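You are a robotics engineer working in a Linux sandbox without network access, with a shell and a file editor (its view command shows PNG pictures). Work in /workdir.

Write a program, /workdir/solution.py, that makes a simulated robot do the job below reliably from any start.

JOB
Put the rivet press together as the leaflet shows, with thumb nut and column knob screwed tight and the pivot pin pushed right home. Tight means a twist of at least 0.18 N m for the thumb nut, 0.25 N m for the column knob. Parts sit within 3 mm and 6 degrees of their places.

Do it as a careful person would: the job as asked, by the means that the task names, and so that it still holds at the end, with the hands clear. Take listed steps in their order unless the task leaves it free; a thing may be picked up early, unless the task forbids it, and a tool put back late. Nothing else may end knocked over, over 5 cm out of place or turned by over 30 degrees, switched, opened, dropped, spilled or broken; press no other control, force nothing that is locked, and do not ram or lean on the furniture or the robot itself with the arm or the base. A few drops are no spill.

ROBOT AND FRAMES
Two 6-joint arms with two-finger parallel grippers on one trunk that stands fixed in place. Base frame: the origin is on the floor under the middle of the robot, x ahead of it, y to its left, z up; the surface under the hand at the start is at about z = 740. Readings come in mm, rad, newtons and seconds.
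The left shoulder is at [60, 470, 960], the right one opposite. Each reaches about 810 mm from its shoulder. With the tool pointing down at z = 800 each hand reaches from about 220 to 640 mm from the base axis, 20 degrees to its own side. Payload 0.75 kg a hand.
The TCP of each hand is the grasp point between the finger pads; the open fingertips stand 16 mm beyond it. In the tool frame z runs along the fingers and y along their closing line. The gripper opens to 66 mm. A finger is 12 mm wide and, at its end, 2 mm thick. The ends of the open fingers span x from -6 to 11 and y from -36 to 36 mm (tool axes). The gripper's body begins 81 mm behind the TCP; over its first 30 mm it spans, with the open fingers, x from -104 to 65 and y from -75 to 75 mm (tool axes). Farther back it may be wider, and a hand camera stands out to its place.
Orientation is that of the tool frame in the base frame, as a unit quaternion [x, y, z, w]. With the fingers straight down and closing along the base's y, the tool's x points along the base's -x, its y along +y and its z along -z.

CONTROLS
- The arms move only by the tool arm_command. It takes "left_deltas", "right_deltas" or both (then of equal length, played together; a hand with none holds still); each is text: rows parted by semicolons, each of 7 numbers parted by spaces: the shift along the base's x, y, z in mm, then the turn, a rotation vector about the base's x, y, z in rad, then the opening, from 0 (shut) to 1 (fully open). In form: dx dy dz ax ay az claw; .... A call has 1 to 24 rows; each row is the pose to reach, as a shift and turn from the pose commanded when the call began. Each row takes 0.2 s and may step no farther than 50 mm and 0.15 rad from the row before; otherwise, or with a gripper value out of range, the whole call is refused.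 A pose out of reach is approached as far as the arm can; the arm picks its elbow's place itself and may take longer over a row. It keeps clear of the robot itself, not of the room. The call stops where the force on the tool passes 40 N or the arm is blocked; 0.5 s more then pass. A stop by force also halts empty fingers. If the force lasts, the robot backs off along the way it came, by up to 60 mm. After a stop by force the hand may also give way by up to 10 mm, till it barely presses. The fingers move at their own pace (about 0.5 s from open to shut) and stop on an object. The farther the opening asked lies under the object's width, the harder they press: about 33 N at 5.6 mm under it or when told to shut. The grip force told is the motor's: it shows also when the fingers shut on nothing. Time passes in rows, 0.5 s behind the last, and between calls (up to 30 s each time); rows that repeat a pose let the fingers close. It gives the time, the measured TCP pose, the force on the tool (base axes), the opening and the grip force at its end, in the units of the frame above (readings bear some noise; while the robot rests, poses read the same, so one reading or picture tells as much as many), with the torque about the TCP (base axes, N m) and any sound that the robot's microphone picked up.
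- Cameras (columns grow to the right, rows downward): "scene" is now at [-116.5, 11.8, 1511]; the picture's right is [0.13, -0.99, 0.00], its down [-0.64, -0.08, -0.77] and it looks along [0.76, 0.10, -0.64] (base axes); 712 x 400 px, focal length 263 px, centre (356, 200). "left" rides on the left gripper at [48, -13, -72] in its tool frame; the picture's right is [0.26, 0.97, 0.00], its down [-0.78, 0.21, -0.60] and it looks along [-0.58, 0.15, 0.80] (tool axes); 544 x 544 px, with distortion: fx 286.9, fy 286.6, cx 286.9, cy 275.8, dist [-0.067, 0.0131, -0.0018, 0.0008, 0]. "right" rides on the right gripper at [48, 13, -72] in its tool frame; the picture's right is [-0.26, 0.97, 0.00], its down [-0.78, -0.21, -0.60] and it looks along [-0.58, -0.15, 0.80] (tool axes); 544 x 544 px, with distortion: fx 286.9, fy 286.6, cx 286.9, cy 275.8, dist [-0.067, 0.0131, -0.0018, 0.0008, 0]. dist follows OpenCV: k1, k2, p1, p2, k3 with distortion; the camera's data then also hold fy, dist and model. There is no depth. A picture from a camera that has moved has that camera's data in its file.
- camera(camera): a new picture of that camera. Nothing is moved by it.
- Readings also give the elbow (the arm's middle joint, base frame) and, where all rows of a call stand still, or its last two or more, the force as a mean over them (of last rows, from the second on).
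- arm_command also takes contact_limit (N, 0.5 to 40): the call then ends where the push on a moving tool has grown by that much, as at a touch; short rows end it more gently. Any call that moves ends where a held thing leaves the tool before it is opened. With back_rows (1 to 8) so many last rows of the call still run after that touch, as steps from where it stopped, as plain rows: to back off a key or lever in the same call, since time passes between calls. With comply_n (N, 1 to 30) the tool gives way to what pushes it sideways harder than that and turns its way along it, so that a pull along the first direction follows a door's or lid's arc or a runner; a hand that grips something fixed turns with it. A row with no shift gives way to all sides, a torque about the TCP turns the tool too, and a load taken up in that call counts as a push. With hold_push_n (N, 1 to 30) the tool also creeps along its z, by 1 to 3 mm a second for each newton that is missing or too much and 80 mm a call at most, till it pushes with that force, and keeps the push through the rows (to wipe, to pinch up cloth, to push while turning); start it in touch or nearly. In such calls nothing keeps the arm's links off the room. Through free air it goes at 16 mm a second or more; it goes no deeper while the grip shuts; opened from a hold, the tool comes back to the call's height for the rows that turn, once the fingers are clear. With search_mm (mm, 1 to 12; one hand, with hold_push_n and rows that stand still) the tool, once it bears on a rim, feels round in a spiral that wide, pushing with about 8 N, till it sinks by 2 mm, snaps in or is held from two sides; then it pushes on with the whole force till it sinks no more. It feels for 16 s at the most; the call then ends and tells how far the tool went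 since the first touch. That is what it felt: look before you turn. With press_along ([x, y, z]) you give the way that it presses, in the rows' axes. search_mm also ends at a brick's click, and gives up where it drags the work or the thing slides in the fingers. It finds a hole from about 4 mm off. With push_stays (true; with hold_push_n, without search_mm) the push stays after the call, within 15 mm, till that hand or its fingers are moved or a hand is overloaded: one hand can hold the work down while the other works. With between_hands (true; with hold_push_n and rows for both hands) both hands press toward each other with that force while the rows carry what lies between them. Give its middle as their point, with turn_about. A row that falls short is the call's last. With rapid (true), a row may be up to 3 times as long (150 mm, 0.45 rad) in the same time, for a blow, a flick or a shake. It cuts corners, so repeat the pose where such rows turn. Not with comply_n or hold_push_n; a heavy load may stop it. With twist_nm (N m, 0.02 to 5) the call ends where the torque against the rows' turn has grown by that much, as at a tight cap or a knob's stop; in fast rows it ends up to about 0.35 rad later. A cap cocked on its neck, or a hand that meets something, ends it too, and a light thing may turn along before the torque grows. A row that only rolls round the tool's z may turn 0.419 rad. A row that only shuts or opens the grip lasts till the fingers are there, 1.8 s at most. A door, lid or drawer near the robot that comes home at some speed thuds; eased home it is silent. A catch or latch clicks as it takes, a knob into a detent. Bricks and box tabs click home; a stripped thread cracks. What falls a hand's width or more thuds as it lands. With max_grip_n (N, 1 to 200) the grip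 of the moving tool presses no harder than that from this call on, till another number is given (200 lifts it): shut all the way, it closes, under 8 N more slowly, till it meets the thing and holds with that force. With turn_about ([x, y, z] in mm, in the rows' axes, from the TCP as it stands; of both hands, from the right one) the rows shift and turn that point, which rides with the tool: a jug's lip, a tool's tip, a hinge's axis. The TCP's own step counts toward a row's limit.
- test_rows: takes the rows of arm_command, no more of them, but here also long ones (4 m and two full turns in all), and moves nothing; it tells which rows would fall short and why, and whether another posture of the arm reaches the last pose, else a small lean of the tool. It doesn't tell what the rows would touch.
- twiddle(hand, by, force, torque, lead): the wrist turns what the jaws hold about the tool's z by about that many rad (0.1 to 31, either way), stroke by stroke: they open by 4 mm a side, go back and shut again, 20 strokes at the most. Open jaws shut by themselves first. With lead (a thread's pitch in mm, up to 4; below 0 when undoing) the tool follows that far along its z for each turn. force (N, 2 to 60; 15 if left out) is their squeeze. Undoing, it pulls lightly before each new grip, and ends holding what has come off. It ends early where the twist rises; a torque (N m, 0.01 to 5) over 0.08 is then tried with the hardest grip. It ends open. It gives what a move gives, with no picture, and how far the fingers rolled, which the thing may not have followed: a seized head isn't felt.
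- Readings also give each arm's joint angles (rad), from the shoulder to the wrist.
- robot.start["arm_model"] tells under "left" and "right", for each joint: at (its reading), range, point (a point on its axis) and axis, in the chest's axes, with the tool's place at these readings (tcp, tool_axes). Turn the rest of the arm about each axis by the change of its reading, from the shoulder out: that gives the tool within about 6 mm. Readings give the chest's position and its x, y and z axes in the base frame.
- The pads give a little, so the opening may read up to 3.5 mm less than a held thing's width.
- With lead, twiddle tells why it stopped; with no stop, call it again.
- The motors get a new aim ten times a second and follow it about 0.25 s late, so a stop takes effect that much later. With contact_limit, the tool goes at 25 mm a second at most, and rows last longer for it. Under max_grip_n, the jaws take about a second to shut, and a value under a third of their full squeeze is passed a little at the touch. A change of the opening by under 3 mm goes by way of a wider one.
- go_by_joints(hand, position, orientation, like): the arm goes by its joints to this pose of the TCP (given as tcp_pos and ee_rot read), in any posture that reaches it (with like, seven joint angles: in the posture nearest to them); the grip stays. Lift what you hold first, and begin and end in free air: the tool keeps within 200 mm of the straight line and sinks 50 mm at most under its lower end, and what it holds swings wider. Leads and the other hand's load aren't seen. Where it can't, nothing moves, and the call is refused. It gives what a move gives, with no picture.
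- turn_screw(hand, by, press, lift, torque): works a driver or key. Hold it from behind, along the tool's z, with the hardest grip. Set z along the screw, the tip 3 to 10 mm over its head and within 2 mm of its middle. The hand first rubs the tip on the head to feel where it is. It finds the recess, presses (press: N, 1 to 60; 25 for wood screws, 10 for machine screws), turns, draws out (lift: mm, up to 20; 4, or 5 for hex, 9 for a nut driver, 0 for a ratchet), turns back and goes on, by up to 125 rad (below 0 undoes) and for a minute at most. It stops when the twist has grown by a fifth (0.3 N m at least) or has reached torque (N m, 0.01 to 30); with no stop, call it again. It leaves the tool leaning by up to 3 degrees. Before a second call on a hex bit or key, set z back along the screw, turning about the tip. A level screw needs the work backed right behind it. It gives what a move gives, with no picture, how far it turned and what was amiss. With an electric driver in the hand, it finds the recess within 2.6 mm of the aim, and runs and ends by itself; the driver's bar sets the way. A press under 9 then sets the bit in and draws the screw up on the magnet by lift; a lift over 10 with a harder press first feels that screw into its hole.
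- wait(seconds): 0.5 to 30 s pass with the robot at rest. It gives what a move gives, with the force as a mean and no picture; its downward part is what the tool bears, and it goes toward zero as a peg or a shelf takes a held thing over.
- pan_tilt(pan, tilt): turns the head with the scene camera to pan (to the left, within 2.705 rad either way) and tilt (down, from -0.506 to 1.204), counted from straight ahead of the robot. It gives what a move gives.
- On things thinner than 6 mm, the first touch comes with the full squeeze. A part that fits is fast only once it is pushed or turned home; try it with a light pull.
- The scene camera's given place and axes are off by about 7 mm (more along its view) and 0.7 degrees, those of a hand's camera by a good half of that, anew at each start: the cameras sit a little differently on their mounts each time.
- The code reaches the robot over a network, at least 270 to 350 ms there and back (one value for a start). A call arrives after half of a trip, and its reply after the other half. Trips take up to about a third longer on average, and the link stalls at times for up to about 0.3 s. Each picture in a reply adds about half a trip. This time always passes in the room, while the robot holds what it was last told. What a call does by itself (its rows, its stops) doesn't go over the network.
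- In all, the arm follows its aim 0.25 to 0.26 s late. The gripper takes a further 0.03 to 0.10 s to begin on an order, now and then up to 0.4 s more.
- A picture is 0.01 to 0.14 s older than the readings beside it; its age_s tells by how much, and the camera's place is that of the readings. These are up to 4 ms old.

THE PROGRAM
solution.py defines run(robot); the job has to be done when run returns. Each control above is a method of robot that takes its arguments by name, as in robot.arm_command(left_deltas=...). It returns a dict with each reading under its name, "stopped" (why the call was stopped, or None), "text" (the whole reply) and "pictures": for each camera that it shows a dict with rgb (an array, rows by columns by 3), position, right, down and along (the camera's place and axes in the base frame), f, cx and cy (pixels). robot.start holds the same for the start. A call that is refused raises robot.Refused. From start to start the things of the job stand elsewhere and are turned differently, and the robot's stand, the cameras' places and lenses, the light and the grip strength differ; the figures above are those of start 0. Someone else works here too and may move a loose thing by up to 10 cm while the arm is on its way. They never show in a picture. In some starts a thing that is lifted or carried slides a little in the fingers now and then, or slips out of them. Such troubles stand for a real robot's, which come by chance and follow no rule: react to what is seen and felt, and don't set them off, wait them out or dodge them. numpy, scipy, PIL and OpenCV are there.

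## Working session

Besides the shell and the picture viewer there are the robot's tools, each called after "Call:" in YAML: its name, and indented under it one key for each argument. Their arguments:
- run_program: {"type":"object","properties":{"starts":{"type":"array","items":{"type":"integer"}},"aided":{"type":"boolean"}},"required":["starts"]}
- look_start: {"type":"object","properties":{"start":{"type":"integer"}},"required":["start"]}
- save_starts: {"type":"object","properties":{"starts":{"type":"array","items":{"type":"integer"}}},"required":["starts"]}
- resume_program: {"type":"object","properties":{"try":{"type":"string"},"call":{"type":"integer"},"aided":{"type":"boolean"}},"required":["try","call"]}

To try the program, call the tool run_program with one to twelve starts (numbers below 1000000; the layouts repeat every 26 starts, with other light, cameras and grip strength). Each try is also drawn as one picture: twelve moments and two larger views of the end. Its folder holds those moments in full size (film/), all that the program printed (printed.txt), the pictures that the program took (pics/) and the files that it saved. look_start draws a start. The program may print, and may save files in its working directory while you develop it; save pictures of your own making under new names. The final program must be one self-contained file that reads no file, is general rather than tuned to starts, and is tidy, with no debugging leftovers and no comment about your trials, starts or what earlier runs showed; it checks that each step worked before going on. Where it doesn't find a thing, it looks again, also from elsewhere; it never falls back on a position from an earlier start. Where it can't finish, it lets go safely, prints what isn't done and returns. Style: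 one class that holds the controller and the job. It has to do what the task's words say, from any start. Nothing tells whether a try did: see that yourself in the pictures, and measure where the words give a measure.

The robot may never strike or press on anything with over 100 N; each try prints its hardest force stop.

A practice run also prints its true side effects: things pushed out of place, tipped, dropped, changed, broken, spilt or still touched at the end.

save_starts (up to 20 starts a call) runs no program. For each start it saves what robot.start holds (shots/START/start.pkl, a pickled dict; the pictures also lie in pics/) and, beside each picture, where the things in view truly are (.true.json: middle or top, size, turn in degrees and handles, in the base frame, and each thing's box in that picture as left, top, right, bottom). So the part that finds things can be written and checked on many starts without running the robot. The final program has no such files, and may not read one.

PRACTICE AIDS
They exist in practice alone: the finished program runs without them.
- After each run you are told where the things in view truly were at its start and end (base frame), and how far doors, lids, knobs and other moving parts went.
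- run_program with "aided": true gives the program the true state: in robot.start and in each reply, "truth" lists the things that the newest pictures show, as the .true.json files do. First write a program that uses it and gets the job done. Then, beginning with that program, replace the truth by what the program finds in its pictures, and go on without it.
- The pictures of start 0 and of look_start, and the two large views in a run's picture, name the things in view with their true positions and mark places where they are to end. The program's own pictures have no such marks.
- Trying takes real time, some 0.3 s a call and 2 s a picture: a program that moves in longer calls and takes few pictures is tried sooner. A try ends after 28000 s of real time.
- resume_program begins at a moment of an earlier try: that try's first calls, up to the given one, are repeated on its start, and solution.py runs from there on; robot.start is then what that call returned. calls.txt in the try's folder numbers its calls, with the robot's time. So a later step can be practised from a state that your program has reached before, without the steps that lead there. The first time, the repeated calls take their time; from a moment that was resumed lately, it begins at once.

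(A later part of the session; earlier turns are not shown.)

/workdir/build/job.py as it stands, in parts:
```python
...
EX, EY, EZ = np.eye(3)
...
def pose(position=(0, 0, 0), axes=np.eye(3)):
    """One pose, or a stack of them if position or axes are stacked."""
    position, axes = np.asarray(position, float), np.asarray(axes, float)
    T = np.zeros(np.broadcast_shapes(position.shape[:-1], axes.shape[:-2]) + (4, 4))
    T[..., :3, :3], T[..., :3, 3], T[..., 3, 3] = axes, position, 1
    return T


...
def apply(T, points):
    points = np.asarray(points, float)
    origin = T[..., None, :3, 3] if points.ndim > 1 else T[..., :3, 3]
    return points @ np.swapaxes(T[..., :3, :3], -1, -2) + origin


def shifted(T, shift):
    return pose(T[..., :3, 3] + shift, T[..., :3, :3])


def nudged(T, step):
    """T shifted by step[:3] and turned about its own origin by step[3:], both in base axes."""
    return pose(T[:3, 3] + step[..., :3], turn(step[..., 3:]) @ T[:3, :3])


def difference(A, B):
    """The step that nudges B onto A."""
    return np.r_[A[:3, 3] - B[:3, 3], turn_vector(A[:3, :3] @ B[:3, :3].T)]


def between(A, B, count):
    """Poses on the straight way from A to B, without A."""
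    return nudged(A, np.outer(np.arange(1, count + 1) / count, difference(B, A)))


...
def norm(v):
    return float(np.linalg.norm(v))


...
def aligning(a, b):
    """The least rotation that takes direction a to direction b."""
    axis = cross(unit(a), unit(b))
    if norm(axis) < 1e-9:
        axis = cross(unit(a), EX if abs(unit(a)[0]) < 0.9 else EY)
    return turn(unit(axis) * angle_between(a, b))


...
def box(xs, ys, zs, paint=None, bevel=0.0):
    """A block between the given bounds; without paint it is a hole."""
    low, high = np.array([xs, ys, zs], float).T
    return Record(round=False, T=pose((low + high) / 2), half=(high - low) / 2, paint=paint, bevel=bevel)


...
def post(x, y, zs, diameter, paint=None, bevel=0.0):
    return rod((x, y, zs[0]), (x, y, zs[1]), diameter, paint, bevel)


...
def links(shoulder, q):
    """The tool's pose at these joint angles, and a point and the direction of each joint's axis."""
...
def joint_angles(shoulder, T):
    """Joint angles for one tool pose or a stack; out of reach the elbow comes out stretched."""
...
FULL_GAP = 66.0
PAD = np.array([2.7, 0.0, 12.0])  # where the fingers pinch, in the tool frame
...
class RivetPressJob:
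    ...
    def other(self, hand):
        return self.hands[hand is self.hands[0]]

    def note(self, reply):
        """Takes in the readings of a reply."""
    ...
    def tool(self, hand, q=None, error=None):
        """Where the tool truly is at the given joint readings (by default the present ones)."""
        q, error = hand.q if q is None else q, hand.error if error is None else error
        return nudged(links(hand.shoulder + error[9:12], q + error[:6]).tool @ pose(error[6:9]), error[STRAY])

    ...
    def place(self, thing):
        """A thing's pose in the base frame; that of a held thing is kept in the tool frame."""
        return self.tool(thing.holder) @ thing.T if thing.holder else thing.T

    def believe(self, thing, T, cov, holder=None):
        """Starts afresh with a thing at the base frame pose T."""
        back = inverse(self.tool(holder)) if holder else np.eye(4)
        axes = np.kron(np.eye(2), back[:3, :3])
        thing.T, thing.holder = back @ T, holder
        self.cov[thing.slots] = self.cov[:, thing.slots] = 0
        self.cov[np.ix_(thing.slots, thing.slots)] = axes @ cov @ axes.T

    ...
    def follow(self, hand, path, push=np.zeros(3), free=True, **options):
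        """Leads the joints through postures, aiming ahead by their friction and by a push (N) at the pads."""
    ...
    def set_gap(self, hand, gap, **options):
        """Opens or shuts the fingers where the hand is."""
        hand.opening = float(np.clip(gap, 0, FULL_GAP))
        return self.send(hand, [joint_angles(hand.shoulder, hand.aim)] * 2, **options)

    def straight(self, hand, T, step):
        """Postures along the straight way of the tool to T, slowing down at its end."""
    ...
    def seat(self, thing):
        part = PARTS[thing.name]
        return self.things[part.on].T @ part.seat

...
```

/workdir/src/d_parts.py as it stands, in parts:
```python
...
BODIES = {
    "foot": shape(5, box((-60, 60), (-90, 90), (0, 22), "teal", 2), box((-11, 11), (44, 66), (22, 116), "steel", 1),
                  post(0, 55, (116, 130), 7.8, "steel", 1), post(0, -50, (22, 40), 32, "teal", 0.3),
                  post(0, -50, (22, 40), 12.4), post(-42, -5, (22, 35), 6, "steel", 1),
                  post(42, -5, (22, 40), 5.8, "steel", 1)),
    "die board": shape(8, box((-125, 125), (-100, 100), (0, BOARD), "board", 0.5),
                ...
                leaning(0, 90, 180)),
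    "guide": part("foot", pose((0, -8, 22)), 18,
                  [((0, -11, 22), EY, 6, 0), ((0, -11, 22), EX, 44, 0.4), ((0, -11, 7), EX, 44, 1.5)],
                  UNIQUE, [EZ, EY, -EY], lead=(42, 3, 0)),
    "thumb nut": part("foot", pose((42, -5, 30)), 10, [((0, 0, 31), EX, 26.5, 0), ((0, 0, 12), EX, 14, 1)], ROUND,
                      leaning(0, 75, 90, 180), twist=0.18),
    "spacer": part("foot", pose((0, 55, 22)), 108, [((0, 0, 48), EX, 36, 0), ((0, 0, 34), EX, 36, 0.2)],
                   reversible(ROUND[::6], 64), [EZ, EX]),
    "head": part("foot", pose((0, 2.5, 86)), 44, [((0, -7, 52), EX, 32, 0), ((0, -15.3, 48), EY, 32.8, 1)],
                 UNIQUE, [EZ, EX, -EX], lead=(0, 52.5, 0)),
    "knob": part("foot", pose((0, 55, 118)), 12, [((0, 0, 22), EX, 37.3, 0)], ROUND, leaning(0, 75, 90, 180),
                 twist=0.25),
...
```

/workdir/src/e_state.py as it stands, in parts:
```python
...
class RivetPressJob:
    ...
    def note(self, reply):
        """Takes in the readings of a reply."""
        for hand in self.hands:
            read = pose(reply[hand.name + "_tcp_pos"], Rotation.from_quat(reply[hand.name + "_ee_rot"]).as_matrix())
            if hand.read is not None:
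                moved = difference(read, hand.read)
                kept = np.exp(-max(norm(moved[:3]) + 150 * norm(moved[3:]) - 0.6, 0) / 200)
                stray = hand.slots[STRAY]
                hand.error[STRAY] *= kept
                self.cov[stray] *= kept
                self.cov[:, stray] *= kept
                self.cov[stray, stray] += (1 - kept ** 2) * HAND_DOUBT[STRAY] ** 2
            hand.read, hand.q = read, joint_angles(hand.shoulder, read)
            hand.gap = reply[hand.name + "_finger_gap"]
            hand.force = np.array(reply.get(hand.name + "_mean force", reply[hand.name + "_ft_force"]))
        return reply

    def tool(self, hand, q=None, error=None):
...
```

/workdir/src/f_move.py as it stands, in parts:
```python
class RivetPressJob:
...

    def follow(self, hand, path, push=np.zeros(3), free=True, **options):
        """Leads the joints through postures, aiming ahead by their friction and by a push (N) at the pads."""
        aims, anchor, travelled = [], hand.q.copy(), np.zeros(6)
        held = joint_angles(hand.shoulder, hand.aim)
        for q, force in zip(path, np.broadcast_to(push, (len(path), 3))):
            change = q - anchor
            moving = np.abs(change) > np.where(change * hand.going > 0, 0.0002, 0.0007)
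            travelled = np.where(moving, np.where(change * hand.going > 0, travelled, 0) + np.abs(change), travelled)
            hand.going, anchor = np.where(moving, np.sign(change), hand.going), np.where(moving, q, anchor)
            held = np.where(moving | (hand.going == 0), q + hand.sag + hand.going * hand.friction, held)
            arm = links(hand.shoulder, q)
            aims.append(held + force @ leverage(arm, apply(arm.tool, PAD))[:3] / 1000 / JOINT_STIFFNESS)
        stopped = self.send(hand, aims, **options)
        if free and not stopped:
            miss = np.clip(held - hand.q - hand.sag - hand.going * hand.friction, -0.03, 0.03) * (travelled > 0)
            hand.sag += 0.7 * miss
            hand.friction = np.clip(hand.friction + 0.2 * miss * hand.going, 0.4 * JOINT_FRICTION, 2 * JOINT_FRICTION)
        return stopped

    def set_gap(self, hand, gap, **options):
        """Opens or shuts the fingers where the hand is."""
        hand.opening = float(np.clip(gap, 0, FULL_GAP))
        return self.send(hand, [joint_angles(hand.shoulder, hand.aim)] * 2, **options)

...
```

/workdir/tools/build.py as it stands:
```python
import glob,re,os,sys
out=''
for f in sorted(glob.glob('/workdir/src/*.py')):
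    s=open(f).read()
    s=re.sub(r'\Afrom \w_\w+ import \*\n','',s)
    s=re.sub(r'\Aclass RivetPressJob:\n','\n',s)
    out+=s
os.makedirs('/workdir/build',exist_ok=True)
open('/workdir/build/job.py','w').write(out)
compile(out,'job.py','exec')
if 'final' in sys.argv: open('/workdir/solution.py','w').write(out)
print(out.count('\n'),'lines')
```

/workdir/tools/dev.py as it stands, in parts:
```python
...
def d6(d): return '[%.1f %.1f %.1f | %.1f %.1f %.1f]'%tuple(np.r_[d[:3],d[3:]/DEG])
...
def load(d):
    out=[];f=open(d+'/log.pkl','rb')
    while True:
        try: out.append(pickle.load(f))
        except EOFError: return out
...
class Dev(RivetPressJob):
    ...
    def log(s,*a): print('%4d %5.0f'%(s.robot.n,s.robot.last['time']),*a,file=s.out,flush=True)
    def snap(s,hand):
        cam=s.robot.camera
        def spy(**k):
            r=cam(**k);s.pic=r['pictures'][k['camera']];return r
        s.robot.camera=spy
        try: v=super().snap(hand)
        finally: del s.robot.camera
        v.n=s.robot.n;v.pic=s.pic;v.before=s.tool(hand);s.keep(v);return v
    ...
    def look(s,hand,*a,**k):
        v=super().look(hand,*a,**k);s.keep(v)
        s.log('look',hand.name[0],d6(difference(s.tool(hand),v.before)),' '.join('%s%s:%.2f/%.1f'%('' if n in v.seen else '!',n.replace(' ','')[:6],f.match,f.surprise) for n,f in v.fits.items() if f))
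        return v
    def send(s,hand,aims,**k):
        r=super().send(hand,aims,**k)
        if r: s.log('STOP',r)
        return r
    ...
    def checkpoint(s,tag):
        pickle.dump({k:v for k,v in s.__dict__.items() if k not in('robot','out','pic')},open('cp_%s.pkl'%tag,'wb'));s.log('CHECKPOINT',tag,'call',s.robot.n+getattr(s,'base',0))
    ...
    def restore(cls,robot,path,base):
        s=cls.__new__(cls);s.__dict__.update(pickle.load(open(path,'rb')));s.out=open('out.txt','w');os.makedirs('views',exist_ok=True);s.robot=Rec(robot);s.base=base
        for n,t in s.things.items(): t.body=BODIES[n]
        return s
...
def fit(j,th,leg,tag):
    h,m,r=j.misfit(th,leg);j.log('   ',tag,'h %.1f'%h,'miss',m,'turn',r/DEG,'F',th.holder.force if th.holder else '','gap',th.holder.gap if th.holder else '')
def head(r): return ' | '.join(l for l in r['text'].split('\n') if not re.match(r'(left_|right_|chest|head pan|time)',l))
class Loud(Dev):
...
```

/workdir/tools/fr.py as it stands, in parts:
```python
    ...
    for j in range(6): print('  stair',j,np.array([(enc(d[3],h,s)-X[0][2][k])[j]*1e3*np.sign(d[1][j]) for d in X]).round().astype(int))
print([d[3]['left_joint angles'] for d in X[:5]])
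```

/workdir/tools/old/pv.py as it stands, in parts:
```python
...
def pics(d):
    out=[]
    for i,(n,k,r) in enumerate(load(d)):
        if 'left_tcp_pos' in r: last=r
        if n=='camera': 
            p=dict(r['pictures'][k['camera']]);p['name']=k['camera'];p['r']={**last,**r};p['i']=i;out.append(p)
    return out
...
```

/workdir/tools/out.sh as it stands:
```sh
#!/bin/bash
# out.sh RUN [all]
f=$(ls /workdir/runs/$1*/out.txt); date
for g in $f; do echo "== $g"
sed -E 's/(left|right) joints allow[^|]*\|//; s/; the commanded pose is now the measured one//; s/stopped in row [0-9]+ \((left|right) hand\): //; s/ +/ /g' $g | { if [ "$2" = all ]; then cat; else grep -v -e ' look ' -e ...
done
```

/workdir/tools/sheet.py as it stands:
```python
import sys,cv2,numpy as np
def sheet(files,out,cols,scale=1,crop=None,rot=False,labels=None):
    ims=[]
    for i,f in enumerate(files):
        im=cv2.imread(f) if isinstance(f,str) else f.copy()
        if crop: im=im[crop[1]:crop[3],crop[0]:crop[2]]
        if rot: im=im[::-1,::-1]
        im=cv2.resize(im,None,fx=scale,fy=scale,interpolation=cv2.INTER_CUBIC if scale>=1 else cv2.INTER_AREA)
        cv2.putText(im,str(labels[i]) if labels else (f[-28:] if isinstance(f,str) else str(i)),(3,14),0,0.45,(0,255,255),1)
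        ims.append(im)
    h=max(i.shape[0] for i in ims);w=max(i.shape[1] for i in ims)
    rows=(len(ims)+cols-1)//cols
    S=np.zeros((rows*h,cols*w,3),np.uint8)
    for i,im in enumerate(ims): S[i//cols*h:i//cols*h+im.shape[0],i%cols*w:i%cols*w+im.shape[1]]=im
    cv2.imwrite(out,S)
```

View /workdir/v/out.png

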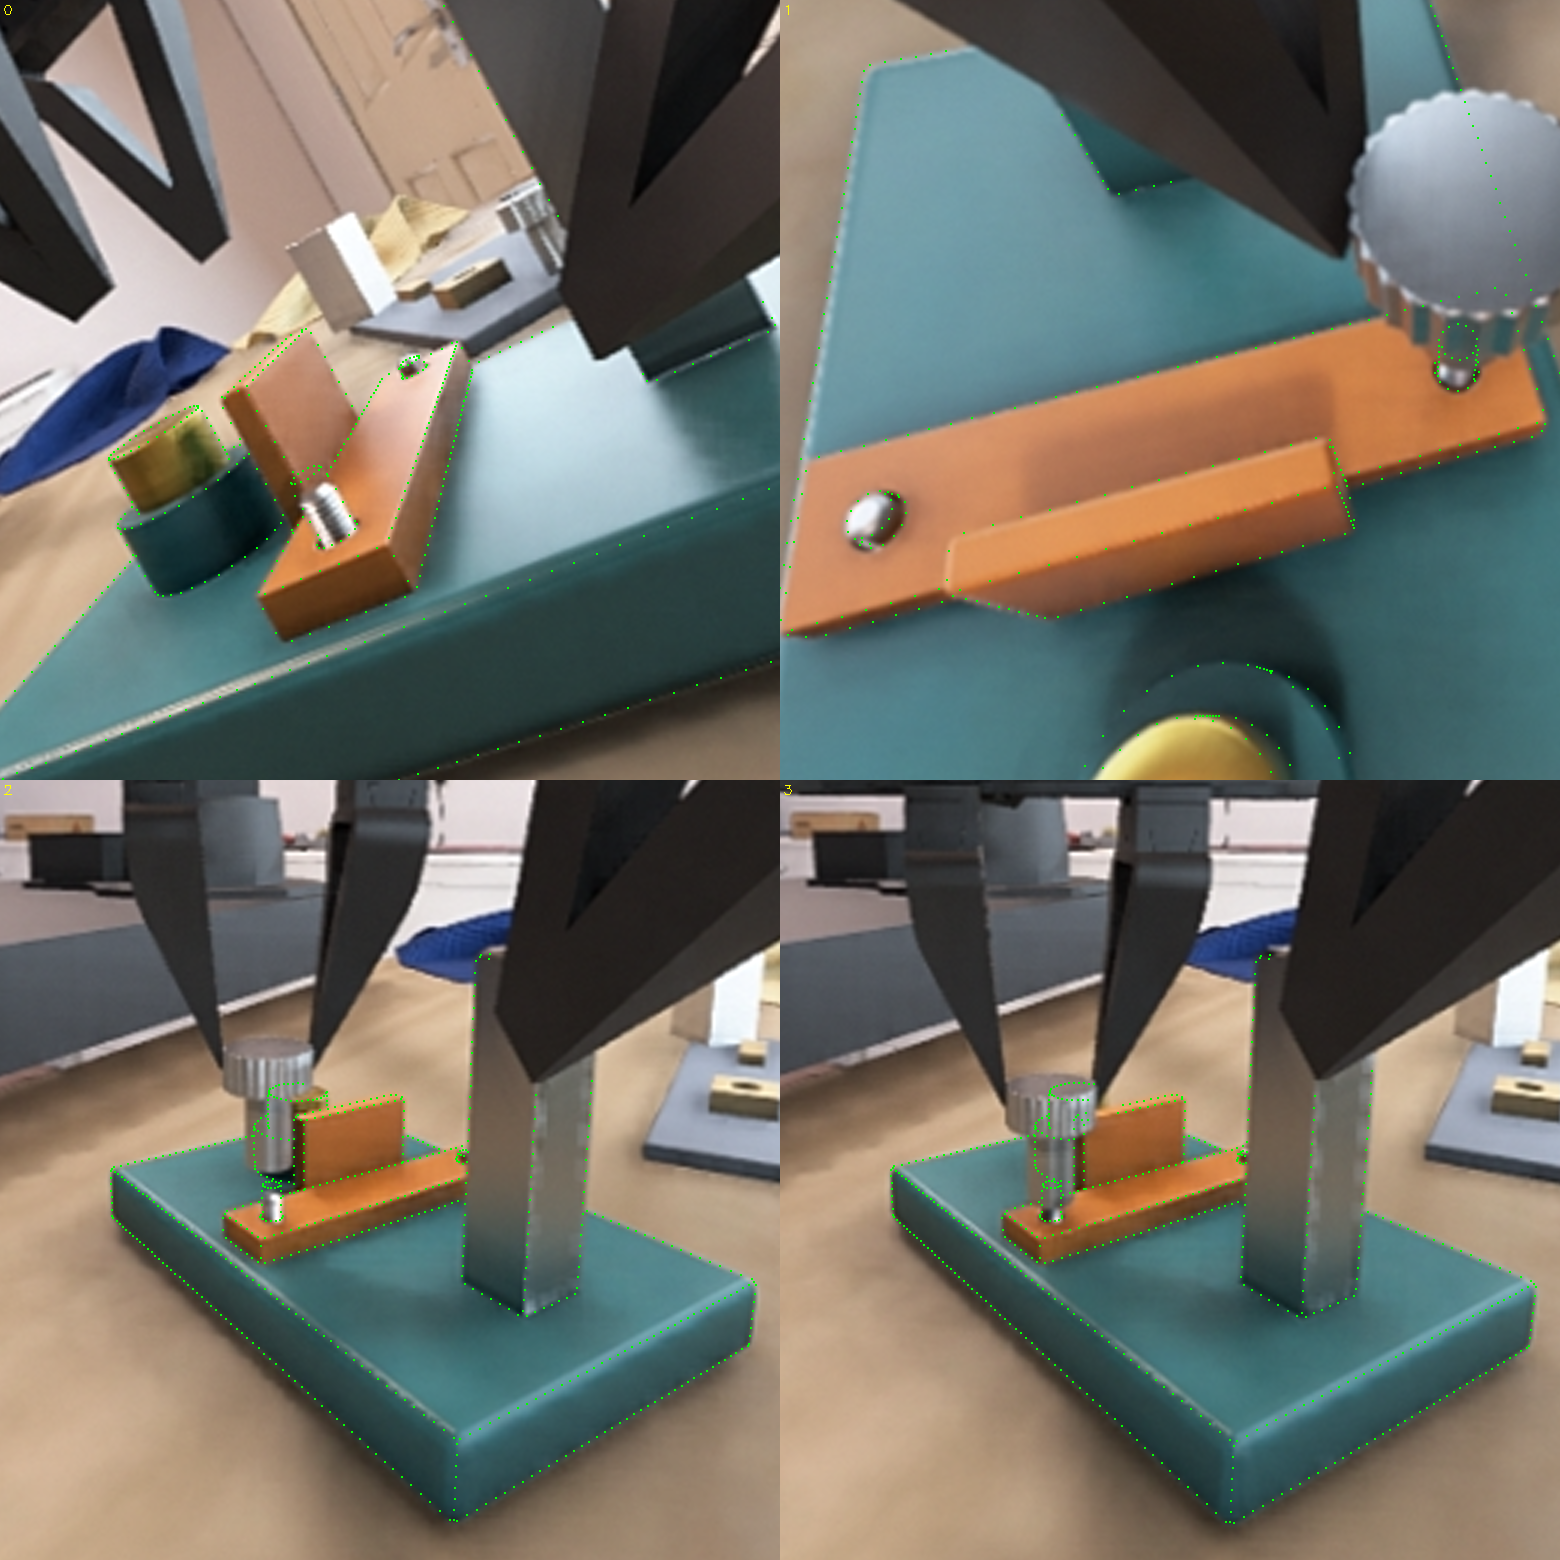

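```bash
cd /workdir; python3 - <<'E'
s=open('src/d_parts.py').read()
s=s.replace('''box((-60, 60), (-90, 90), (0, 22), "teal", 2), box((-11, 11), (44, 66), (22, 116), "steel", 1),
                  post(0, 55, (116, 130), 7.8, "steel", 1), post(0, -50, (22, 40), 32, "teal", 0.3),
                  post(0, -50, (22, 40), 12.4), post(-42, -5, (22, 35), 6, "steel", 1),
                  post(42, -5, (22, 40), 5.8, "steel", 1)),''','''box((-60, 60), (-90, 90), (2, 24), "teal", 2), box((-11, 11), (44, 66), (24, 116), "steel", 1),
                  post(0, 55, (116, 130), 7.8, "steel", 1), post(0, -50, (24, 40), 32, "teal", 0.3),
                  post(0, -50, (24, 40), 12.4), post(-42, -5, (24, 35), 6, "steel", 1),
                  post(42, -5, (24, 40), 5.8, "steel", 1)),''')
s=s.replace('pose((0, -8, 22)), 18','pose((0, -8, 24)), 16').replace('pose((42, -5, 30)), 10','pose((42, -5, 32)), 8').replace('pose((0, 55, 22)), 108','pose((0, 55, 24)), 92').replace('pose((0, 2.5, 86)), 44','pose((0, 2.5, 88)), 28').replace('pose((0, 55, 118)), 12','pose((0, 55, 120)), 10')
open('src/d_parts.py','w').write(s)
E
python3 tools/build.py
cat > solution.py <<'E'
import sys;sys.path[:0]=['/workdir/tools']
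from dev import *
def run(robot):
    j=Loud.restore(robot,'/workdir/runs/023_start10/cp_nut2.pkl',122)
    try:
        th=j.things['thumb nut'];leg=j.leg;h=leg.hand;m=j.other(h)
        j.cov[j.things['foot'].slots[2],j.things['foot'].slots[2]]+=1
        for n in('die','guide'): j.believe(j.things[n],j.seat(j.things[n]),np.diag([1,1,1,1e-4,1e-4,1e-4]))
        j.look(h);j.look(m);j.look(m);fit(j,th,leg,'start');j.log('err',h.error[6:9],'inhand',th.T[:3,3])
        def tq(tag): r=j.robot.last;j.log('   ',tag,'q6 %.2f lag %.4f'%(h.q[5],joint_angles(h.shoulder,h.aim)[5]-h.q[5]),'tq %.2f'%r['left_torque'][2],'F',h.force,'gap',h.gap,'ax',j.tool(h)[:3,3])
        def roll(to,**k):
            q=joint_angles(h.shoulder,h.aim);n=int(abs(to-q[5])/.4)+1;P=np.tile(q,(n,1));P[:,5]=np.linspace(q[5],to,n+1)[1:]
            poses=[links(h.shoulder,p).tool for p in P];rows=[np.r_[difference(T,h.aim),h.opening/FULL_GAP] for T in poses]
            for r,p in zip(rows,P): r[3:6]=h.aim[:3,2]*(p[5]-q[5])
            r=j.note(j.robot.arm_command(left_deltas='; '.join(' '.join('%.5f'%v for v in r) for r in rows),**k));h.aim=h.read if r['stopped'] else poses[-1]
            if r['stopped']: j.log(r['stopped'])
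        tq('start')
        roll(2.7);tq('first')
        j.set_gap(h,37);j.believe(th,j.place(th),np.diag([1,1,1,1e-4,1e-4,1e-2]));h.load=None;j.look(m);fit(j,th,leg,'seen')
        for k in range(10):
            roll(-2.7);tq('back')
            if k%3==0:
                top=apply(th.T,(0,0,29));T=j.tool(h);T=pose(top,aligning(T[:3,2],-EZ)@T[:3,:3])@pose(np.r_[h.error[6:8],-PAD[2]])
                j.follow(h,j.straight(h,T,2),free=False);j.log('centre',d6(difference(j.tool(h),T)))
            j.set_gap(h,0);tq('shut');roll(0);tq('half');roll(2.7);tq('full');j.set_gap(h,37)
            j.cov[th.slots[2],th.slots[2]]+=1;j.look(m);fit(j,th,leg,'seen');t=j.robot.truth['thumb nut'];j.log('truth',t['foot_top_z'],t['yaw'],t['tilt'])
    except Exception: j.log(traceback.format_exc())
E
```

```text
1311 lines
```

Call:
resume_program:
  try: "023_start10"
  call: 122
  aided: true

```text
start 10: the program ran to its end; ended at 414 s after 71 calls; force stops 0; side effects: none; picture: runs/024_start10/film.png
truly, at the start (base frame, mm): press foot middle [392.0, 72.0, 805.0], turned -117.0 degrees; brass die middle [408.0, 409.0, 754.0], turned 76.0 degrees; edge guide middle [383.0, 278.0, 756.0], turned -150.0 degrees; column spacer middle [467.0, 459.0, 781.0], turned -45.0 degrees; press head middle [607.0, 81.0, 784.0], turned -12.0 degrees; return spring middle [543.0, -99.0, 762.0], turned 127.0 degrees; press ram middle [496.0, -362.0, 785.0], turned -4.0 degrees; press lever middle [543.0, -245.0, 785.0], turned -90.0 degrees; pivot pin middle [478.0, -159.0, 765.0], turned 156.0 degrees; thumb nut middle [512.0, 250.0, 767.0], turned 138.0 degrees; column knob middle [569.0, 365.0, 764.0], turned 52.0 degrees; die board middle [554.0,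 352.0, 750.0], turned -91.0 degrees; ram board middle [543.0, -170.0, 759.0], turned -90.0 degrees; leaflet middle [802.0, 151.0, 873.0], turned -89.0 degrees
truly, at the end (base frame, mm): press foot middle [402.0, 91.0, 805.0], turned -93.0 degrees; brass die middle [352.0, 94.0, 780.0], turned 68.0 degrees; edge guide middle [394.0, 92.0, 780.0], turned -93.0 degrees; column spacer middle [467.0, 459.0, 781.0], turned -45.0 degrees; press head middle [607.0, 81.0, 784.0], turned -12.0 degrees; return spring middle [543.0, -99.0, 762.0], turned 127.0 degrees; press ram middle [496.0, -362.0, 785.0], turned -4.0 degrees; press lever middle [543.0, -245.0, 785.0], turned -90.0 degrees; pivot pin middle [478.0, -159.0, 765.0], turned 156.0 degrees; thumb nut middle [395.0, 49.0, 790.0], turned 99.0 degrees; column knob middle [569.0, 365.0, 764.0], turned 52.0 degrees; ram board middle [543.0, -170.0, 759.0], turned -90.0 degrees; die board middle [554.0, 352.0, 750.0], turned -91.0 degrees; leaflet middle [802.0, 151.0, 873.0], turned -89.0 degrees
```

```bash
cd /workdir; tools/out.sh 024
```

```text
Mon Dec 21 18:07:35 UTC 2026
== /workdir/runs/024_start10/out.txt
 3 275 start h 6.7 miss [-0.5 -0.7 0. ] turn [-0.2 0.1 0.1] F [ 3.5 -6. -0.8] gap 25.6
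 3 275 err [-1.9 1.6 4.2] inhand [ 2.1 -1.5 40.4]
 3 275 start q6 0.06 lag -0.0020 tq -0.04 F [ 3.5 -6. -0.8] gap 25.6 ax [371.2 34.7 818. ]
 4 280 first q6 2.68 lag 0.0162 tq 0.04 F [-0.4 -1. -5.2] gap 24.8 ax [365.7 35.8 819.1]
 6 281 seen h 6.1 miss [-0.5 -0.6 0. ] turn [ -1.2 -0.4 -150.5] F gap 
 7 285 back q6 -2.69 lag -0.0130 tq -0.03 F [-0.1 0.6 -1.1] gap 37.4 ax [367.1 38.2 820. ]
 8 287 centre [0.4 -0.2 -0.5 | -0.3 0.0 0.1]
 9 288 shut q6 -2.70 lag 0.0006 tq 0.01 F [ 0.7 -0.8 5.3] gap 25.6 ax [366.8 37.1 817.3]
 10 291 half q6 -0.01 lag 0.0126 tq -0.02 F [-0.1 2.3 4.7] gap 25.6 ax [370.7 36.1 817. ]
 11 293 full q6 2.68 lag 0.0186 tq 0.06 F [ 1.4 -0.5 2. ] gap 25.6 ax [366.3 35.3 816.7]
 13 294 seen h 5.3 miss [-0.5 -0.6 0. ] turn [ -1. -0.6 -150.2] F gap 
 13 294 truth [777.0, 813.0] 10.0 0
 14 299 back q6 -2.69 lag -0.0108 tq -0.02 F [ 0.5 -1.4 1. ] gap 37.2 ax [366. 37.2 814.7]
 15 300 shut q6 -2.70 lag 0.0000 tq 0.03 F [-0.3 0.8 1.1] gap 25.7 ax [366.5 37.5 814.5]
 16 302 half q6 -0.01 lag 0.0128 tq 0.03 F [-1.2 2.7 0. ] gap 25.7 ax [370.9 35.9 814.2]
 17 305 full q6 2.69 lag 0.0132 tq 0.03 F [ 2.1 -1.3 1.6] gap 25.7 ax [366.3 35.6 813.8]
 19 306 seen h 4.7 miss [-0.5 -0.6 0. ] turn [ -0.9 -0.5 -150.1] F gap 
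 19 306 truth [776.0, 812.0] 62.0 0
 20 311 back q6 -2.69 lag -0.0126 tq 0.03 F [ 0.4 -1.1 1.5] gap 36.7 ax [365.8 38.1 813.2]
 21 312 shut q6 -2.70 lag -0.0008 tq 0.01 F [-0.7 1.6 0.6] gap 25.5 ax [366.5 38.5 813.1]
 22 315 half q6 -0.01 lag 0.0127 tq 0.04 F [ 4. -4.4 -0.3] gap 25.3 ax [371.2 35. 812.7]
 23 317 full q6 2.69 lag 0.0117 tq 0.00 F [-1.7 3.1 -0.3] gap 25.3 ax [365.5 35.9 812.2]
 25 318 seen h 3.9 miss [-0.4 -0.8 0. ] turn [ -0.8 -0.6 -149.9] F gap 
 25 318 truth [775.0, 811.0] 113.0 0
 26 323 back q6 -2.69 lag -0.0077 tq 0.02 F [ 2. -3.4 -0.1] gap 37.2 ax [365.5 38.2 810.9]
 27 324 centre [-0.3 -0.0 -1.5 | 0.1 0.1 0.1]
 28 326 shut q6 -2.69 lag 0.0085 tq 0.01 F [ 0.7 -2.3 -2.1] gap 25.5 ax [366.4 37.3 814.9]
 29 328 half q6 -0.01 lag 0.0134 tq 0.04 F [-1. 0.9 -4. ] gap 25.5 ax [370.8 35.8 814.9]
 30 331 full q6 2.68 lag 0.0167 tq 0.04 F [ 1.3 -2.8 -5.4] gap 25.4 ax [366.3 35.5 814.8]
 32 332 seen h 2.8 miss [-0.3 -1. 0. ] turn [ -0.7 -0.5 -149.8] F gap 
 32 332 truth [774.0, 810.0] 166.0 0
 33 337 back q6 -2.69 lag -0.0106 tq 0.03 F [-0.6 1.1 -2.3] gap 36.8 ax [368.2 36.5 819. ]
 34 338 shut q6 -2.70 lag -0.0027 tq -0.06 F [-1.1 0.3 -0.4] gap 25.1 ax [366.9 35.8 819.7]
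 35 340 half q6 -0.01 lag 0.0118 tq 0.03 F [-0.3 -1.2 -0.1] gap 25.1 ax [371.5 35. 820. ]
 36 343 full q6 2.69 lag 0.0137 tq 0.01 F [-6.3 7.8 -0.5] gap 24.1 ax [364.5 36. 820.1]
 38 344 seen h 2.2 miss [-0.2 -1.2 0. ] turn [ -0.7 -0.6 -149.7] F gap 
 38 344 truth [773.0, 809.0] -133.0 0
 39 349 back q6 -2.69 lag -0.0124 tq 0.00 F [-0.9 1.1 -1.3] gap 37.3 ax [369.3 36.2 822.8]
 40 350 shut q6 -2.70 lag 0.0002 tq -0.02 F [ 2.4 -3.3 -0.7] gap 0.1 ax [370.1 35.1 822.8]
 41 352 half q6 -0.01 lag 0.0124 tq 0.03 F [ 0.9 -1.7 -0.7] gap 0.1 ax [373.9 33.8 823.2]
 42 355 full q6 2.69 lag 0.0137 tq 0.00 F [-1.3 1.8 -1.2] gap 0.1 ax [368.9 34.1 823.8]
 44 356 seen h 2.3 miss [-0.1 -1.4 0. ] turn [ -0.7 -0.6 -149.6] F gap 
 44 356 truth [773.0, 809.0] -133.0 0
 45 361 back q6 -2.69 lag -0.0055 tq 0.04 F [ 3.4 -5.6 -0.6] gap 37.1 ax [370.4 34.9 824.8]
 46 363 centre [1.3 -0.8 1.5 | -0.4 -0.2 0.0]
 47 365 shut q6 -2.70 lag 0.0003 tq -0.02 F [-0.2 0.8 3.9] gap 25.0 ax [367. 35.3 815.5]
 48 367 half q6 -0.01 lag 0.0128 tq 0.00 F [-5.2 9.3 6.8] gap 25.0 ax [369.7 37.4 814.2]
 49 370 full q6 2.69 lag 0.0140 tq 0.01 F [ 1.4 -1.5 -0.7] gap 25.0 ax [367.9 34.7 813.7]
 51 371 seen h 1.4 miss [ 0. -1.6 0. ] turn [ -0.6 -0.6 -149.5] F gap 
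 51 371 truth [772.0, 808.0] -74.0 0
 52 375 back q6 -2.69 lag -0.0118 tq -0.04 F [-0.8 1.6 0.7] gap 37.0 ax [366.5 37.3 812. ]
 53 377 shut q6 -2.70 lag 0.0017 tq -0.03 F [ 1.9 -1.1 4.7] gap 25.7 ax [366.8 37.5 811.8]
 54 379 half q6 -0.02 lag 0.0153 tq 0.04 F [-1.4 2.2 4.3] gap 25.7 ax [370.7 35.9 811.4]
 55 382 full q6 2.67 lag 0.0259 tq 0.24 F [-0.5 1.2 1.1] gap 25.4 ax [366.3 35.5 811.3]
 57 383 seen h 0.9 miss [ 0.2 -1.8 0. ] turn [ -0.5 -0.6 -149.5] F gap 
 57 383 truth [772.0, 808.0] 77.0 0
 58 388 back q6 -2.69 lag -0.0116 tq 0.02 F [ 1.4 -1. 1.2] gap 37.3 ax [366.1 37.5 810. ]
 59 389 shut q6 -2.70 lag -0.0010 tq -0.02 F [ 1.9 -1.9 2.5] gap 25.3 ax [366.5 37.7 809.8]
 60 391 half q6 -0.02 lag 0.0204 tq 0.12 F [ 1.5 -1.6 4.4] gap 25.3 ax [370.7 35.9 809.7]
 61 394 the held thing left the tool
 61 394 full q6 2.51 lag 0.0000 tq -0.02 F [0.5 0.5 0.4] gap 0.0 ax [381.1 38.3 811.7]
 63 396 seen h 0.9 miss [ 0.2 -1.8 0. ] turn [ -0.5 -0.6 -149.5] F gap 
 63 396 truth [772.0, 808.0] 74.0 0
 64 398 the arm was blocked (hand on something outside)
 64 398 back q6 0.90 lag 0.0000 tq -0.03 F [ 3.4 -2.6 -0.3] gap 37.0 ax [403.1 53.8 813.6]
 66 406 centre [-4.5 -11.4 13.3 | -2.1 -0.9 -3.2]
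 67 408 shut q6 0.94 lag -0.0415 tq -0.02 F [ 1.5 -2.3 -1.4] gap 0.0 ax [365.4 21. 826.6]
 68 409 half q6 0.03 lag -0.0321 tq 0.02 F [-1.5 2.7 -0.9] gap 0.0 ax [366.9 25. 827.1]
 69 411 full q6 2.75 lag -0.0498 tq 0.01 F [-2.3 3.5 0. ] gap 0.0 ax [361.7 20.4 844. ]
 71 413 seen h 0.9 miss [ 0.2 -1.8 0. ] turn [ -0.5 -0.6 -149.5] F gap 
 71 413 truth [772.0, 808.0] 99.0 0
```

```bash
cd /workdir
python3 - <<'E'
s=open('src/f_move.py').read()
old=s[s.index('    def send('):s.index('    def follow(')]
new='''    def command(self, hand, steps, **options):
        """Plays up to 24 rows, each a nudge of the hand's aim; returns why the arm stopped, if it did."""
        text = "; ".join(" ".join(f"{value:.5f}" for value in (*step, hand.opening / FULL_GAP)) for step in steps)
        stopped = self.note(self.robot.arm_command(**{hand.name + "_deltas": text}, **options))["stopped"]
        hand.aim = hand.read if stopped else nudged(hand.aim, steps[-1])
        if stopped:
            hand.going = np.zeros(6)
        return stopped

    def send(self, hand, aims, **options):
        """Commands joint aims, in as many rows as they need."""
        poses, last = [], hand.aim
        for T in (links(hand.shoulder, q).tool for q in aims):
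            step = difference(T, last)
            poses.extend(between(last, T, int(max(norm(step[:3]) / 49, norm(step[3:]) / 0.148)) + 1))
            last = T
        for first in range(0, len(poses), 24):
            stopped = self.command(hand, [difference(T, hand.aim) for T in poses[first:first + 24]], **options)
            if stopped:
                return stopped
        return None

'''
s=s.replace(old,new)
s=s.replace('''    def set_gap(''','''    def relax(self, hand):
        """Aims each joint at where it is, so that it neither creeps nor presses."""
        hand.going = np.zeros(6)
        self.follow(hand, [hand.q], free=False)

    def roll(self, hand, angle, step=0.4, **options):
        """Turns the wrist alone, to the given joint angle."""
        by = angle - joint_angles(hand.shoulder, hand.aim)[5]
        angles = np.linspace(0, by, int(abs(by) / step) + 2)[1:]
        return self.command(hand, np.outer(angles, np.r_[0, 0, 0, hand.aim[:3, 2]]), **options)

    def set_gap(''')
open('src/f_move.py','w').write(s)
s=open('src/e_state.py').read()
s=s.replace('''            hand.force = np.array(reply.get(hand.name + "_mean force", reply[hand.name + "_ft_force"]))
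''','''            hand.force = np.array(reply.get(hand.name + "_mean force", reply[hand.name + "_ft_force"]))
            hand.twist = -float(read[:3, 2] @ reply[hand.name + "_torque"])
''')
open('src/e_state.py','w').write(s)
s=open('tools/dev.py').read()
s=s.replace('''    def send(s,hand,aims,**k):
        r=super().send(hand,aims,**k)''','''    def command(s,hand,aims,**k):
        r=super().command(hand,aims,**k)''')
open('tools/dev.py','w').write(s)
E
python3 tools/build.py
cat > solution.py <<'E'
import sys;sys.path[:0]=['/workdir/tools']
from dev import *
def run(robot):
    j=Loud.restore(robot,'/workdir/runs/023_start10/cp_nut2.pkl',122)
    try:
        th=j.things['thumb nut'];leg=j.leg;h=leg.hand;m=j.other(h)
        j.cov[j.things['foot'].slots[2],j.things['foot'].slots[2]]+=1
        for n in('die','guide'): j.believe(j.things[n],j.seat(j.things[n]),np.diag([1,1,1,1e-4,1e-4,1e-4]))
        j.look(h);j.look(m);fit(j,th,leg,'start')
        def axis(): return apply(j.tool(h),np.r_[-h.error[6:8],PAD[2]])-apply(j.seat(th),(0,0,30))
        def tq(tag): j.log('   ',tag,'q6 %.2f lag %.4f'%(h.q[5],joint_angles(h.shoulder,h.aim)[5]-h.q[5]),'tw %.2f'%h.twist,'F',h.force,'gap',h.gap,'ax',axis())
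        def truth(): j.snap(m);t=j.robot.truth['thumb nut'];j.log('truth',t['foot_top_z'],t['yaw'],t['tilt'])
        def centre(height):
            T=j.tool(h);T=pose(apply(j.seat(th),(0,0,30+height)),aligning(T[:3,2],-EZ)@T[:3,:3])@pose(np.r_[h.error[6:8],-PAD[2]])
            j.follow(h,j.straight(h,T,2),free=False);j.relax(h);j.log('centre',d6(difference(j.tool(h),T)))
        j.relax(h);tq('start');j.roll(h,2.7);tq('first');hh=5.5
        for k in range(10):
            j.set_gap(h,37)
            if k%3==0: centre(hh-1)
            j.roll(h,-2.7);j.set_gap(h,0);tq('shut');st=j.roll(h,2.7,twist_nm=0.1);tq('full');hh-=.86
            if st:
                truth()
                if k>4: break
        j.set_gap(h,37);j.relax(h);centre(0);j.roll(h,0);j.set_gap(h,0);j.checkpoint('snug')
        for a in np.arange(1,9)*.1: j.roll(h,a,.05);tq('tighten')
        truth()
        j.set_gap(h,37);j.roll(h,0);j.set_gap(h,0)
        for tw in(.2,.25,.3): j.roll(h,h.q[5]+.5,.04,twist_nm=tw);tq('tw%.2f'%tw);j.set_gap(h,37);j.relax(h);j.set_gap(h,0)
        truth()
        a0=h.q[5]
        for a in np.arange(1,9)*.04: j.roll(h,a0-a,.05);tq('loosen')
        truth()
    except Exception: j.log(traceback.format_exc())
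E
```

```text
1328 lines
```

Call:
resume_program:
  try: "023_start10"
  call: 122
  aided: true

```text
start 10: the program ran to its end; ended at 421 s after 79 calls; force stops 0; side effects: none; picture: runs/025_start10/film.png
truly, at the start (base frame, mm): press foot middle [392.0, 72.0, 805.0], turned -117.0 degrees; brass die middle [408.0, 409.0, 754.0], turned 76.0 degrees; edge guide middle [383.0, 278.0, 756.0], turned -150.0 degrees; column spacer middle [467.0, 459.0, 781.0], turned -45.0 degrees; press head middle [607.0, 81.0, 784.0], turned -12.0 degrees; return spring middle [543.0, -99.0, 762.0], turned 127.0 degrees; press ram middle [496.0, -362.0, 785.0], turned -4.0 degrees; press lever middle [543.0, -245.0, 785.0], turned -90.0 degrees; pivot pin middle [478.0, -159.0, 765.0], turned 156.0 degrees; thumb nut middle [512.0, 250.0, 767.0], turned 138.0 degrees; column knob middle [569.0, 365.0, 764.0], turned 52.0 degrees; die board middle [554.0, 352.0, 750.0], turned -91.0 degrees; ram board middle [543.0, -170.0, 759.0], turned -90.0 degrees; leaflet middle [802.0, 151.0, 873.0], turned -89.0 degrees
truly, at the end (base frame, mm): press foot middle [392.0, 72.0, 805.0], turned -117.0 degrees; brass die middle [347.0, 95.0, 780.0], turned 34.0 degrees; edge guide middle [385.0, 76.0, 780.0], turned -116.0 degrees; column spacer middle [467.0, 459.0, 781.0], turned -45.0 degrees; press head middle [607.0, 81.0, 784.0], turned -12.0 degrees; return spring middle [543.0, -99.0, 762.0], turned 127.0 degrees; press ram middle [496.0, -362.0, 785.0], turned -4.0 degrees; press lever middle [543.0, -245.0, 785.0], turned -90.0 degrees; pivot pin middle [478.0, -159.0, 765.0], turned 156.0 degrees; thumb nut middle [369.0, 37.0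, 790.0], turned 3.0 degrees; column knob middle [569.0, 365.0, 764.0], turned 52.0 degrees; ram board middle [543.0, -170.0, 759.0], turned -90.0 degrees; die board middle [554.0, 352.0, 750.0], turned -91.0 degrees; leaflet middle [802.0, 151.0, 873.0], turned -89.0 degrees
```

```bash
cd /workdir; tools/out.sh 025
```

```text
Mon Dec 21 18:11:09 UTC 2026
== /workdir/runs/025_start10/out.txt
 2 275 start h 6.9 miss [-0.3 -0.8 0. ] turn [-0.3 0. -0. ] F [ 3.5 -6. -0.8] gap 25.6
 3 277 start q6 0.07 lag 0.0013 tw 0.01 F [-0.7 1.5 -1.3] gap 25.3 ax [ 0.2 -1.1 6.2]
 4 280 first q6 2.69 lag 0.0143 tw 0.04 F [-1.9 2.8 -1.5] gap 25.3 ax [-0.7 -0.3 7.3]
 7 284 centre [1.7 -1.6 0.3 | -0.5 -0.3 0.0]
 9 289 shut q6 -2.70 lag -0.0013 tw -0.02 F [ 0.6 -1.3 -0. ] gap 25.4 ax [ 0.1 -1.1 4.3]
 10 293 full q6 2.68 lag 0.0192 tw 0.01 F [0.2 0.2 0.6] gap 25.3 ax [ 0.9 -0.9 4. ]
 13 300 shut q6 -2.70 lag 0.0006 tw 0.03 F [ 0.1 -0.1 -0.2] gap 25.9 ax [-0. -0.6 4.6]
 14 303 full q6 2.69 lag 0.0138 tw 0.04 F [0.4 0. 0.1] gap 25.9 ax [ 0.3 -0.4 4.1]
 17 310 shut q6 -2.70 lag 0.0017 tw 0.02 F [-1.3 1.2 -0.2] gap 25.7 ax [-0.2 -1.7 5.1]
 18 314 full q6 2.68 lag 0.0165 tw 0.01 F [ 1.7 -1.8 -1.6] gap 25.7 ax [ 0.8 -0.8 4.5]
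 21 318 centre [-0.2 0.3 0.3 | -0.2 0.1 0.0]
 23 324 shut q6 -2.70 lag 0.0020 tw -0.05 F [ 2.1 -3.3 2.2] gap 25.2 ax [-0.2 0.4 1.7]
 24 327 full q6 2.68 lag 0.0186 tw 0.02 F [ 1.1 -2.7 -0.1] gap 25.1 ax [-0.6 -0.1 1.2]
 27 334 shut q6 -2.70 lag 0.0017 tw -0.04 F [-1.2 1. 0.1] gap 25.3 ax [-0.2 0.4 1.8]
 28 339 full q6 2.69 lag 0.0083 tw 0.05 F [-1.4 -0.3 1.1] gap 25.1 ax [-1. 0.4 1.3]
 31 346 shut q6 -2.70 lag 0.0004 tw -0.06 F [ 0.3 -0.8 0.6] gap 25.3 ax [-0.1 0.2 1.9]
 32 349 full q6 2.69 lag 0.0111 tw 0.07 F [-0.8 -1.4 0.9] gap 25.3 ax [-0.6 -0.1 1.7]
 35 353 centre [1.0 -1.1 1.0 | -0.4 -0.3 0.0]
 37 358 shut q6 -2.70 lag -0.0015 tw -0.04 F [ 0.7 -1.5 1.1] gap 25.7 ax [-0.1 -0.5 -0.2]
 38 362 STOP the torque grew by the amount asked
 38 362 full q6 2.35 lag 0.0000 tw -0.07 F [0.3 1. 1.2] gap 25.4 ax [-0.1 -0.3 -0.7]
 39 362 truth [772.0, 808.0] 3.0 0
 43 368 centre [3.1 -3.9 3.8 | -0.9 -0.6 1.8]
 45 372 CHECKPOINT snug call 167
 46 373 tighten q6 0.06 lag 0.0397 tw -0.03 F [ 1.3 -1.7 1.3] gap 0.1 ax [ 7. -8.6 22.4]
 47 375 tighten q6 0.16 lag 0.0406 tw -0.01 F [-0.7 1.8 0. ] gap 0.1 ax [ 6.8 -7.8 21.4]
 48 376 tighten q6 0.26 lag 0.0382 tw 0.01 F [ 2.1 -2.6 -0.6] gap 0.1 ax [ 7.1 -8.1 20.9]
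 49 378 tighten q6 0.36 lag 0.0406 tw 0.02 F [ 0.9 -0.8 0.1] gap 0.1 ax [ 6.9 -8. 20.2]
 50 379 tighten q6 0.45 lag 0.0469 tw 0.02 F [ 0.2 -0.7 0.7] gap 0.1 ax [ 7.9 -7.2 20. ]
 51 380 tighten q6 0.56 lag 0.0419 tw 0.02 F [ 2.5 -3.4 0.3] gap 0.1 ax [ 7.3 -7.1 19.4]
 52 382 tighten q6 0.66 lag 0.0444 tw 0.03 F [-0.7 0.1 -0.2] gap 0.1 ax [ 7.6 -7.3 18.1]
 53 383 tighten q6 0.76 lag 0.0389 tw 0.01 F [ 4.2 -4.5 -0.1] gap 0.1 ax [ 7.2 -7.9 17. ]
 54 383 truth [772.0, 808.0] 3.0 0
 58 392 tw0.20 q6 0.43 lag 0.0391 tw -0.00 F [ 0.6 -1.7 -0.6] gap 0.0 ax [ 7.2 -8. 20.2]
 62 399 tw0.25 q6 0.86 lag 0.0442 tw 0.00 F [ 2.5 -3.5 0. ] gap 0.0 ax [ 11. -11.7 33. ]
 66 406 tw0.30 q6 1.31 lag 0.0293 tw 0.01 F [-0.2 -1.8 -1. ] gap 0.2 ax [ 13.7 -17.1 44.7]
 70 410 truth [772.0, 808.0] 3.0 0
 71 412 loosen q6 1.23 lag 0.0248 tw 0.00 F [ 1.7 -1.5 1.1] gap 0.0 ax [ 18.8 -19.5 56.4]
 72 414 loosen q6 1.19 lag 0.0265 tw 0.00 F [-0.9 1.8 -1. ] gap 0.0 ax [ 18. -20.2 56.6]
 73 415 loosen q6 1.14 lag 0.0272 tw 0.02 F [-1.8 2.3 -0.6] gap 0.0 ax [ 17.6 -19.8 56.8]
 74 416 loosen q6 1.10 lag 0.0318 tw 0.02 F [-1. 1.7 -0.5] gap 0.0 ax [ 18.1 -19.6 57. ]
 75 417 loosen q6 1.07 lag 0.0230 tw -0.03 F [-1.3 2.4 -0.7] gap 0.0 ax [ 17.8 -19.7 57.2]
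 76 418 loosen q6 1.02 lag 0.0296 tw -0.01 F [-0.8 1.8 -1. ] gap 0.0 ax [ 18.3 -19.4 57.4]
 77 419 loosen q6 0.99 lag 0.0219 tw -0.05 F [-1.8 2.3 -0.4] gap 0.0 ax [ 17.8 -19.5 57.5]
 78 420 loosen q6 0.94 lag 0.0282 tw -0.00 F [-0.1 0. 0.1] gap 0.0 ax [ 18.2 -19.3 57.8]
 79 420 truth [772.0, 808.0] 3.0 0
```

```bash
cd /workdir; python3 - <<'E'
import sys;sys.path[:0]=['/workdir/tools']
from dev import *
import collections
c=collections.Counter()
for d in sorted(glob.glob('runs/0*')):
    try: L=load(d)
    except Exception as e: continue
    for x in L:
        try: n,k,r=x[:3]
        except Exception: continue
        if isinstance(r,dict) and r.get('stopped'): c[re.sub(r'[-\d.]+','#',head(r))[:260]]+=1
for k,v in c.items(): print(v,k)
L=load('runs/025_start10')
for n,k,r in L[37:43]: print(n,{a:str(b)[-80:] for a,b in k.items()},r.get('left_tcp_pos'),r.get('left_joint angles'))
E
```

```text
1 right joints allow a turn about the tool's z of: [#, #] | stopped in row # (right hand): the held thing left the tool; the commanded pose is now the measured one
1 fingers rolled: # | strokes: # | stopped: the jaws are shut, and hold nothing
2 left joints allow a turn about the tool's z of: [#, #] | stopped in row # (left hand): the held thing left the tool; the commanded pose is now the measured one
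7 left joints allow a turn about the tool's z of: [#, #] | stops so far: # | stopped in row # (left hand): the arm was blocked; the commanded pose is now the measured one
8 left joints allow a turn about the tool's z of: [#, #] | the left tool went since the first touch: [#, #, #] | stopped in row # (left hand): it sank and bears again, or is held from two sides; the commanded pose is now the measured one
1 stopped: the force on the tool changed by as much as was asked; the commanded pose is now the measured one | fingers rolled: # | strokes: #
1 left joints allow a turn about the tool's z of: [#, #] | stops so far: # | stopped in row # (left hand): the arm was blocked (hand on something outside); the commanded pose is now the measured one
1 left joints allow a turn about the tool's z of: [#, #] | stopped in row # (left hand): the torque grew by the amount asked; the commanded pose is now the measured one
arm_command {'left_deltas': '0000 -0.00000 0.00000; 0.00000 0.00000 0.00000 0.00000 -0.00000 -0.00000 0.00000'} [369.9, 35.2, 816.6] [0.97, 0.796, 0.0, 1.154, -0.052, 1.196, 2.698]
arm_command {'left_deltas': '01182 -5.00564 0.00000; 0.00000 0.00000 0.00000 0.31663 0.01273 -5.39069 0.00000', 'twist_nm': '0.1'} [370.0, 35.3, 816.1] [0.969, 0.799, 0.0, 1.152, -0.052, 1.199, -2.353]
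camera {'camera': 'right'} None None
arm_command {'left_deltas': '0.00000 0.00000 0.56061; 0.00000 0.00000 0.00000 0.00000 0.00000 0.00000 0.56061'} [369.9, 35.4, 816.0] [0.969, 0.798, 0.0, 1.152, -0.052, 1.199, -2.337]
arm_command {'left_deltas': '3.48861 -4.59376 15.94455 -0.03215 -0.01632 0.01336 0.56061'} [371.0, 32.6, 820.2] [0.969, 0.798, 0.0, 1.136, -0.047, 1.208, -2.327]
arm_command {'left_deltas': '0489 0.01070 0.56061; -1.15969 0.60247 -1.14726 0.00534 -0.00505 0.01082 0.56061'} [372.4, 32.9, 819.4] [0.97, 0.798, 0.0, 1.141, -0.058, 1.197, -2.304]
```

```bash
cd /workdir; cat > solution.py <<'E'
import sys;sys.path[:0]=['/workdir/tools']
from dev import *
def run(robot):
    j=Loud.restore(robot,'/workdir/runs/025_start10/cp_snug.pkl',160)
    try:
        h=j.hands[0];j.note(robot.start);h.aim=h.read;h.going=np.zeros(6);j.log('sag',h.sag*1e3,'fr',h.friction*1e3)
        def st(tag): j.log(tag,h.read[:3,3],'aim-q-sag',1e3*(joint_angles(h.shoulder,h.aim)-h.q-h.sag))
        def go(T): h.aim=T;h.going=np.zeros(6);j.note(robot.go_by_joints(hand='left',position=T[:3,3].tolist(),orientation=Rotation.from_matrix(T[:3,:3]).as_quat().tolist()))
        def band():
            for dz in(25,-15,-0,15):
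                j.follow(h,j.straight(h,shifted(j.tool(h),dz*EZ),4),free=False);st('dz %d'%dz)
        st('start');j.set_gap(h,40);st('open')
        go(links(h.shoulder,h.q+h.sag).tool);st('go sag');j.roll(h,1);st('roll');band()
        go(h.read);st('go read');j.roll(h,0);st('roll');band()
    except Exception: j.log(traceback.format_exc())
E
```

```text
(no output)
```

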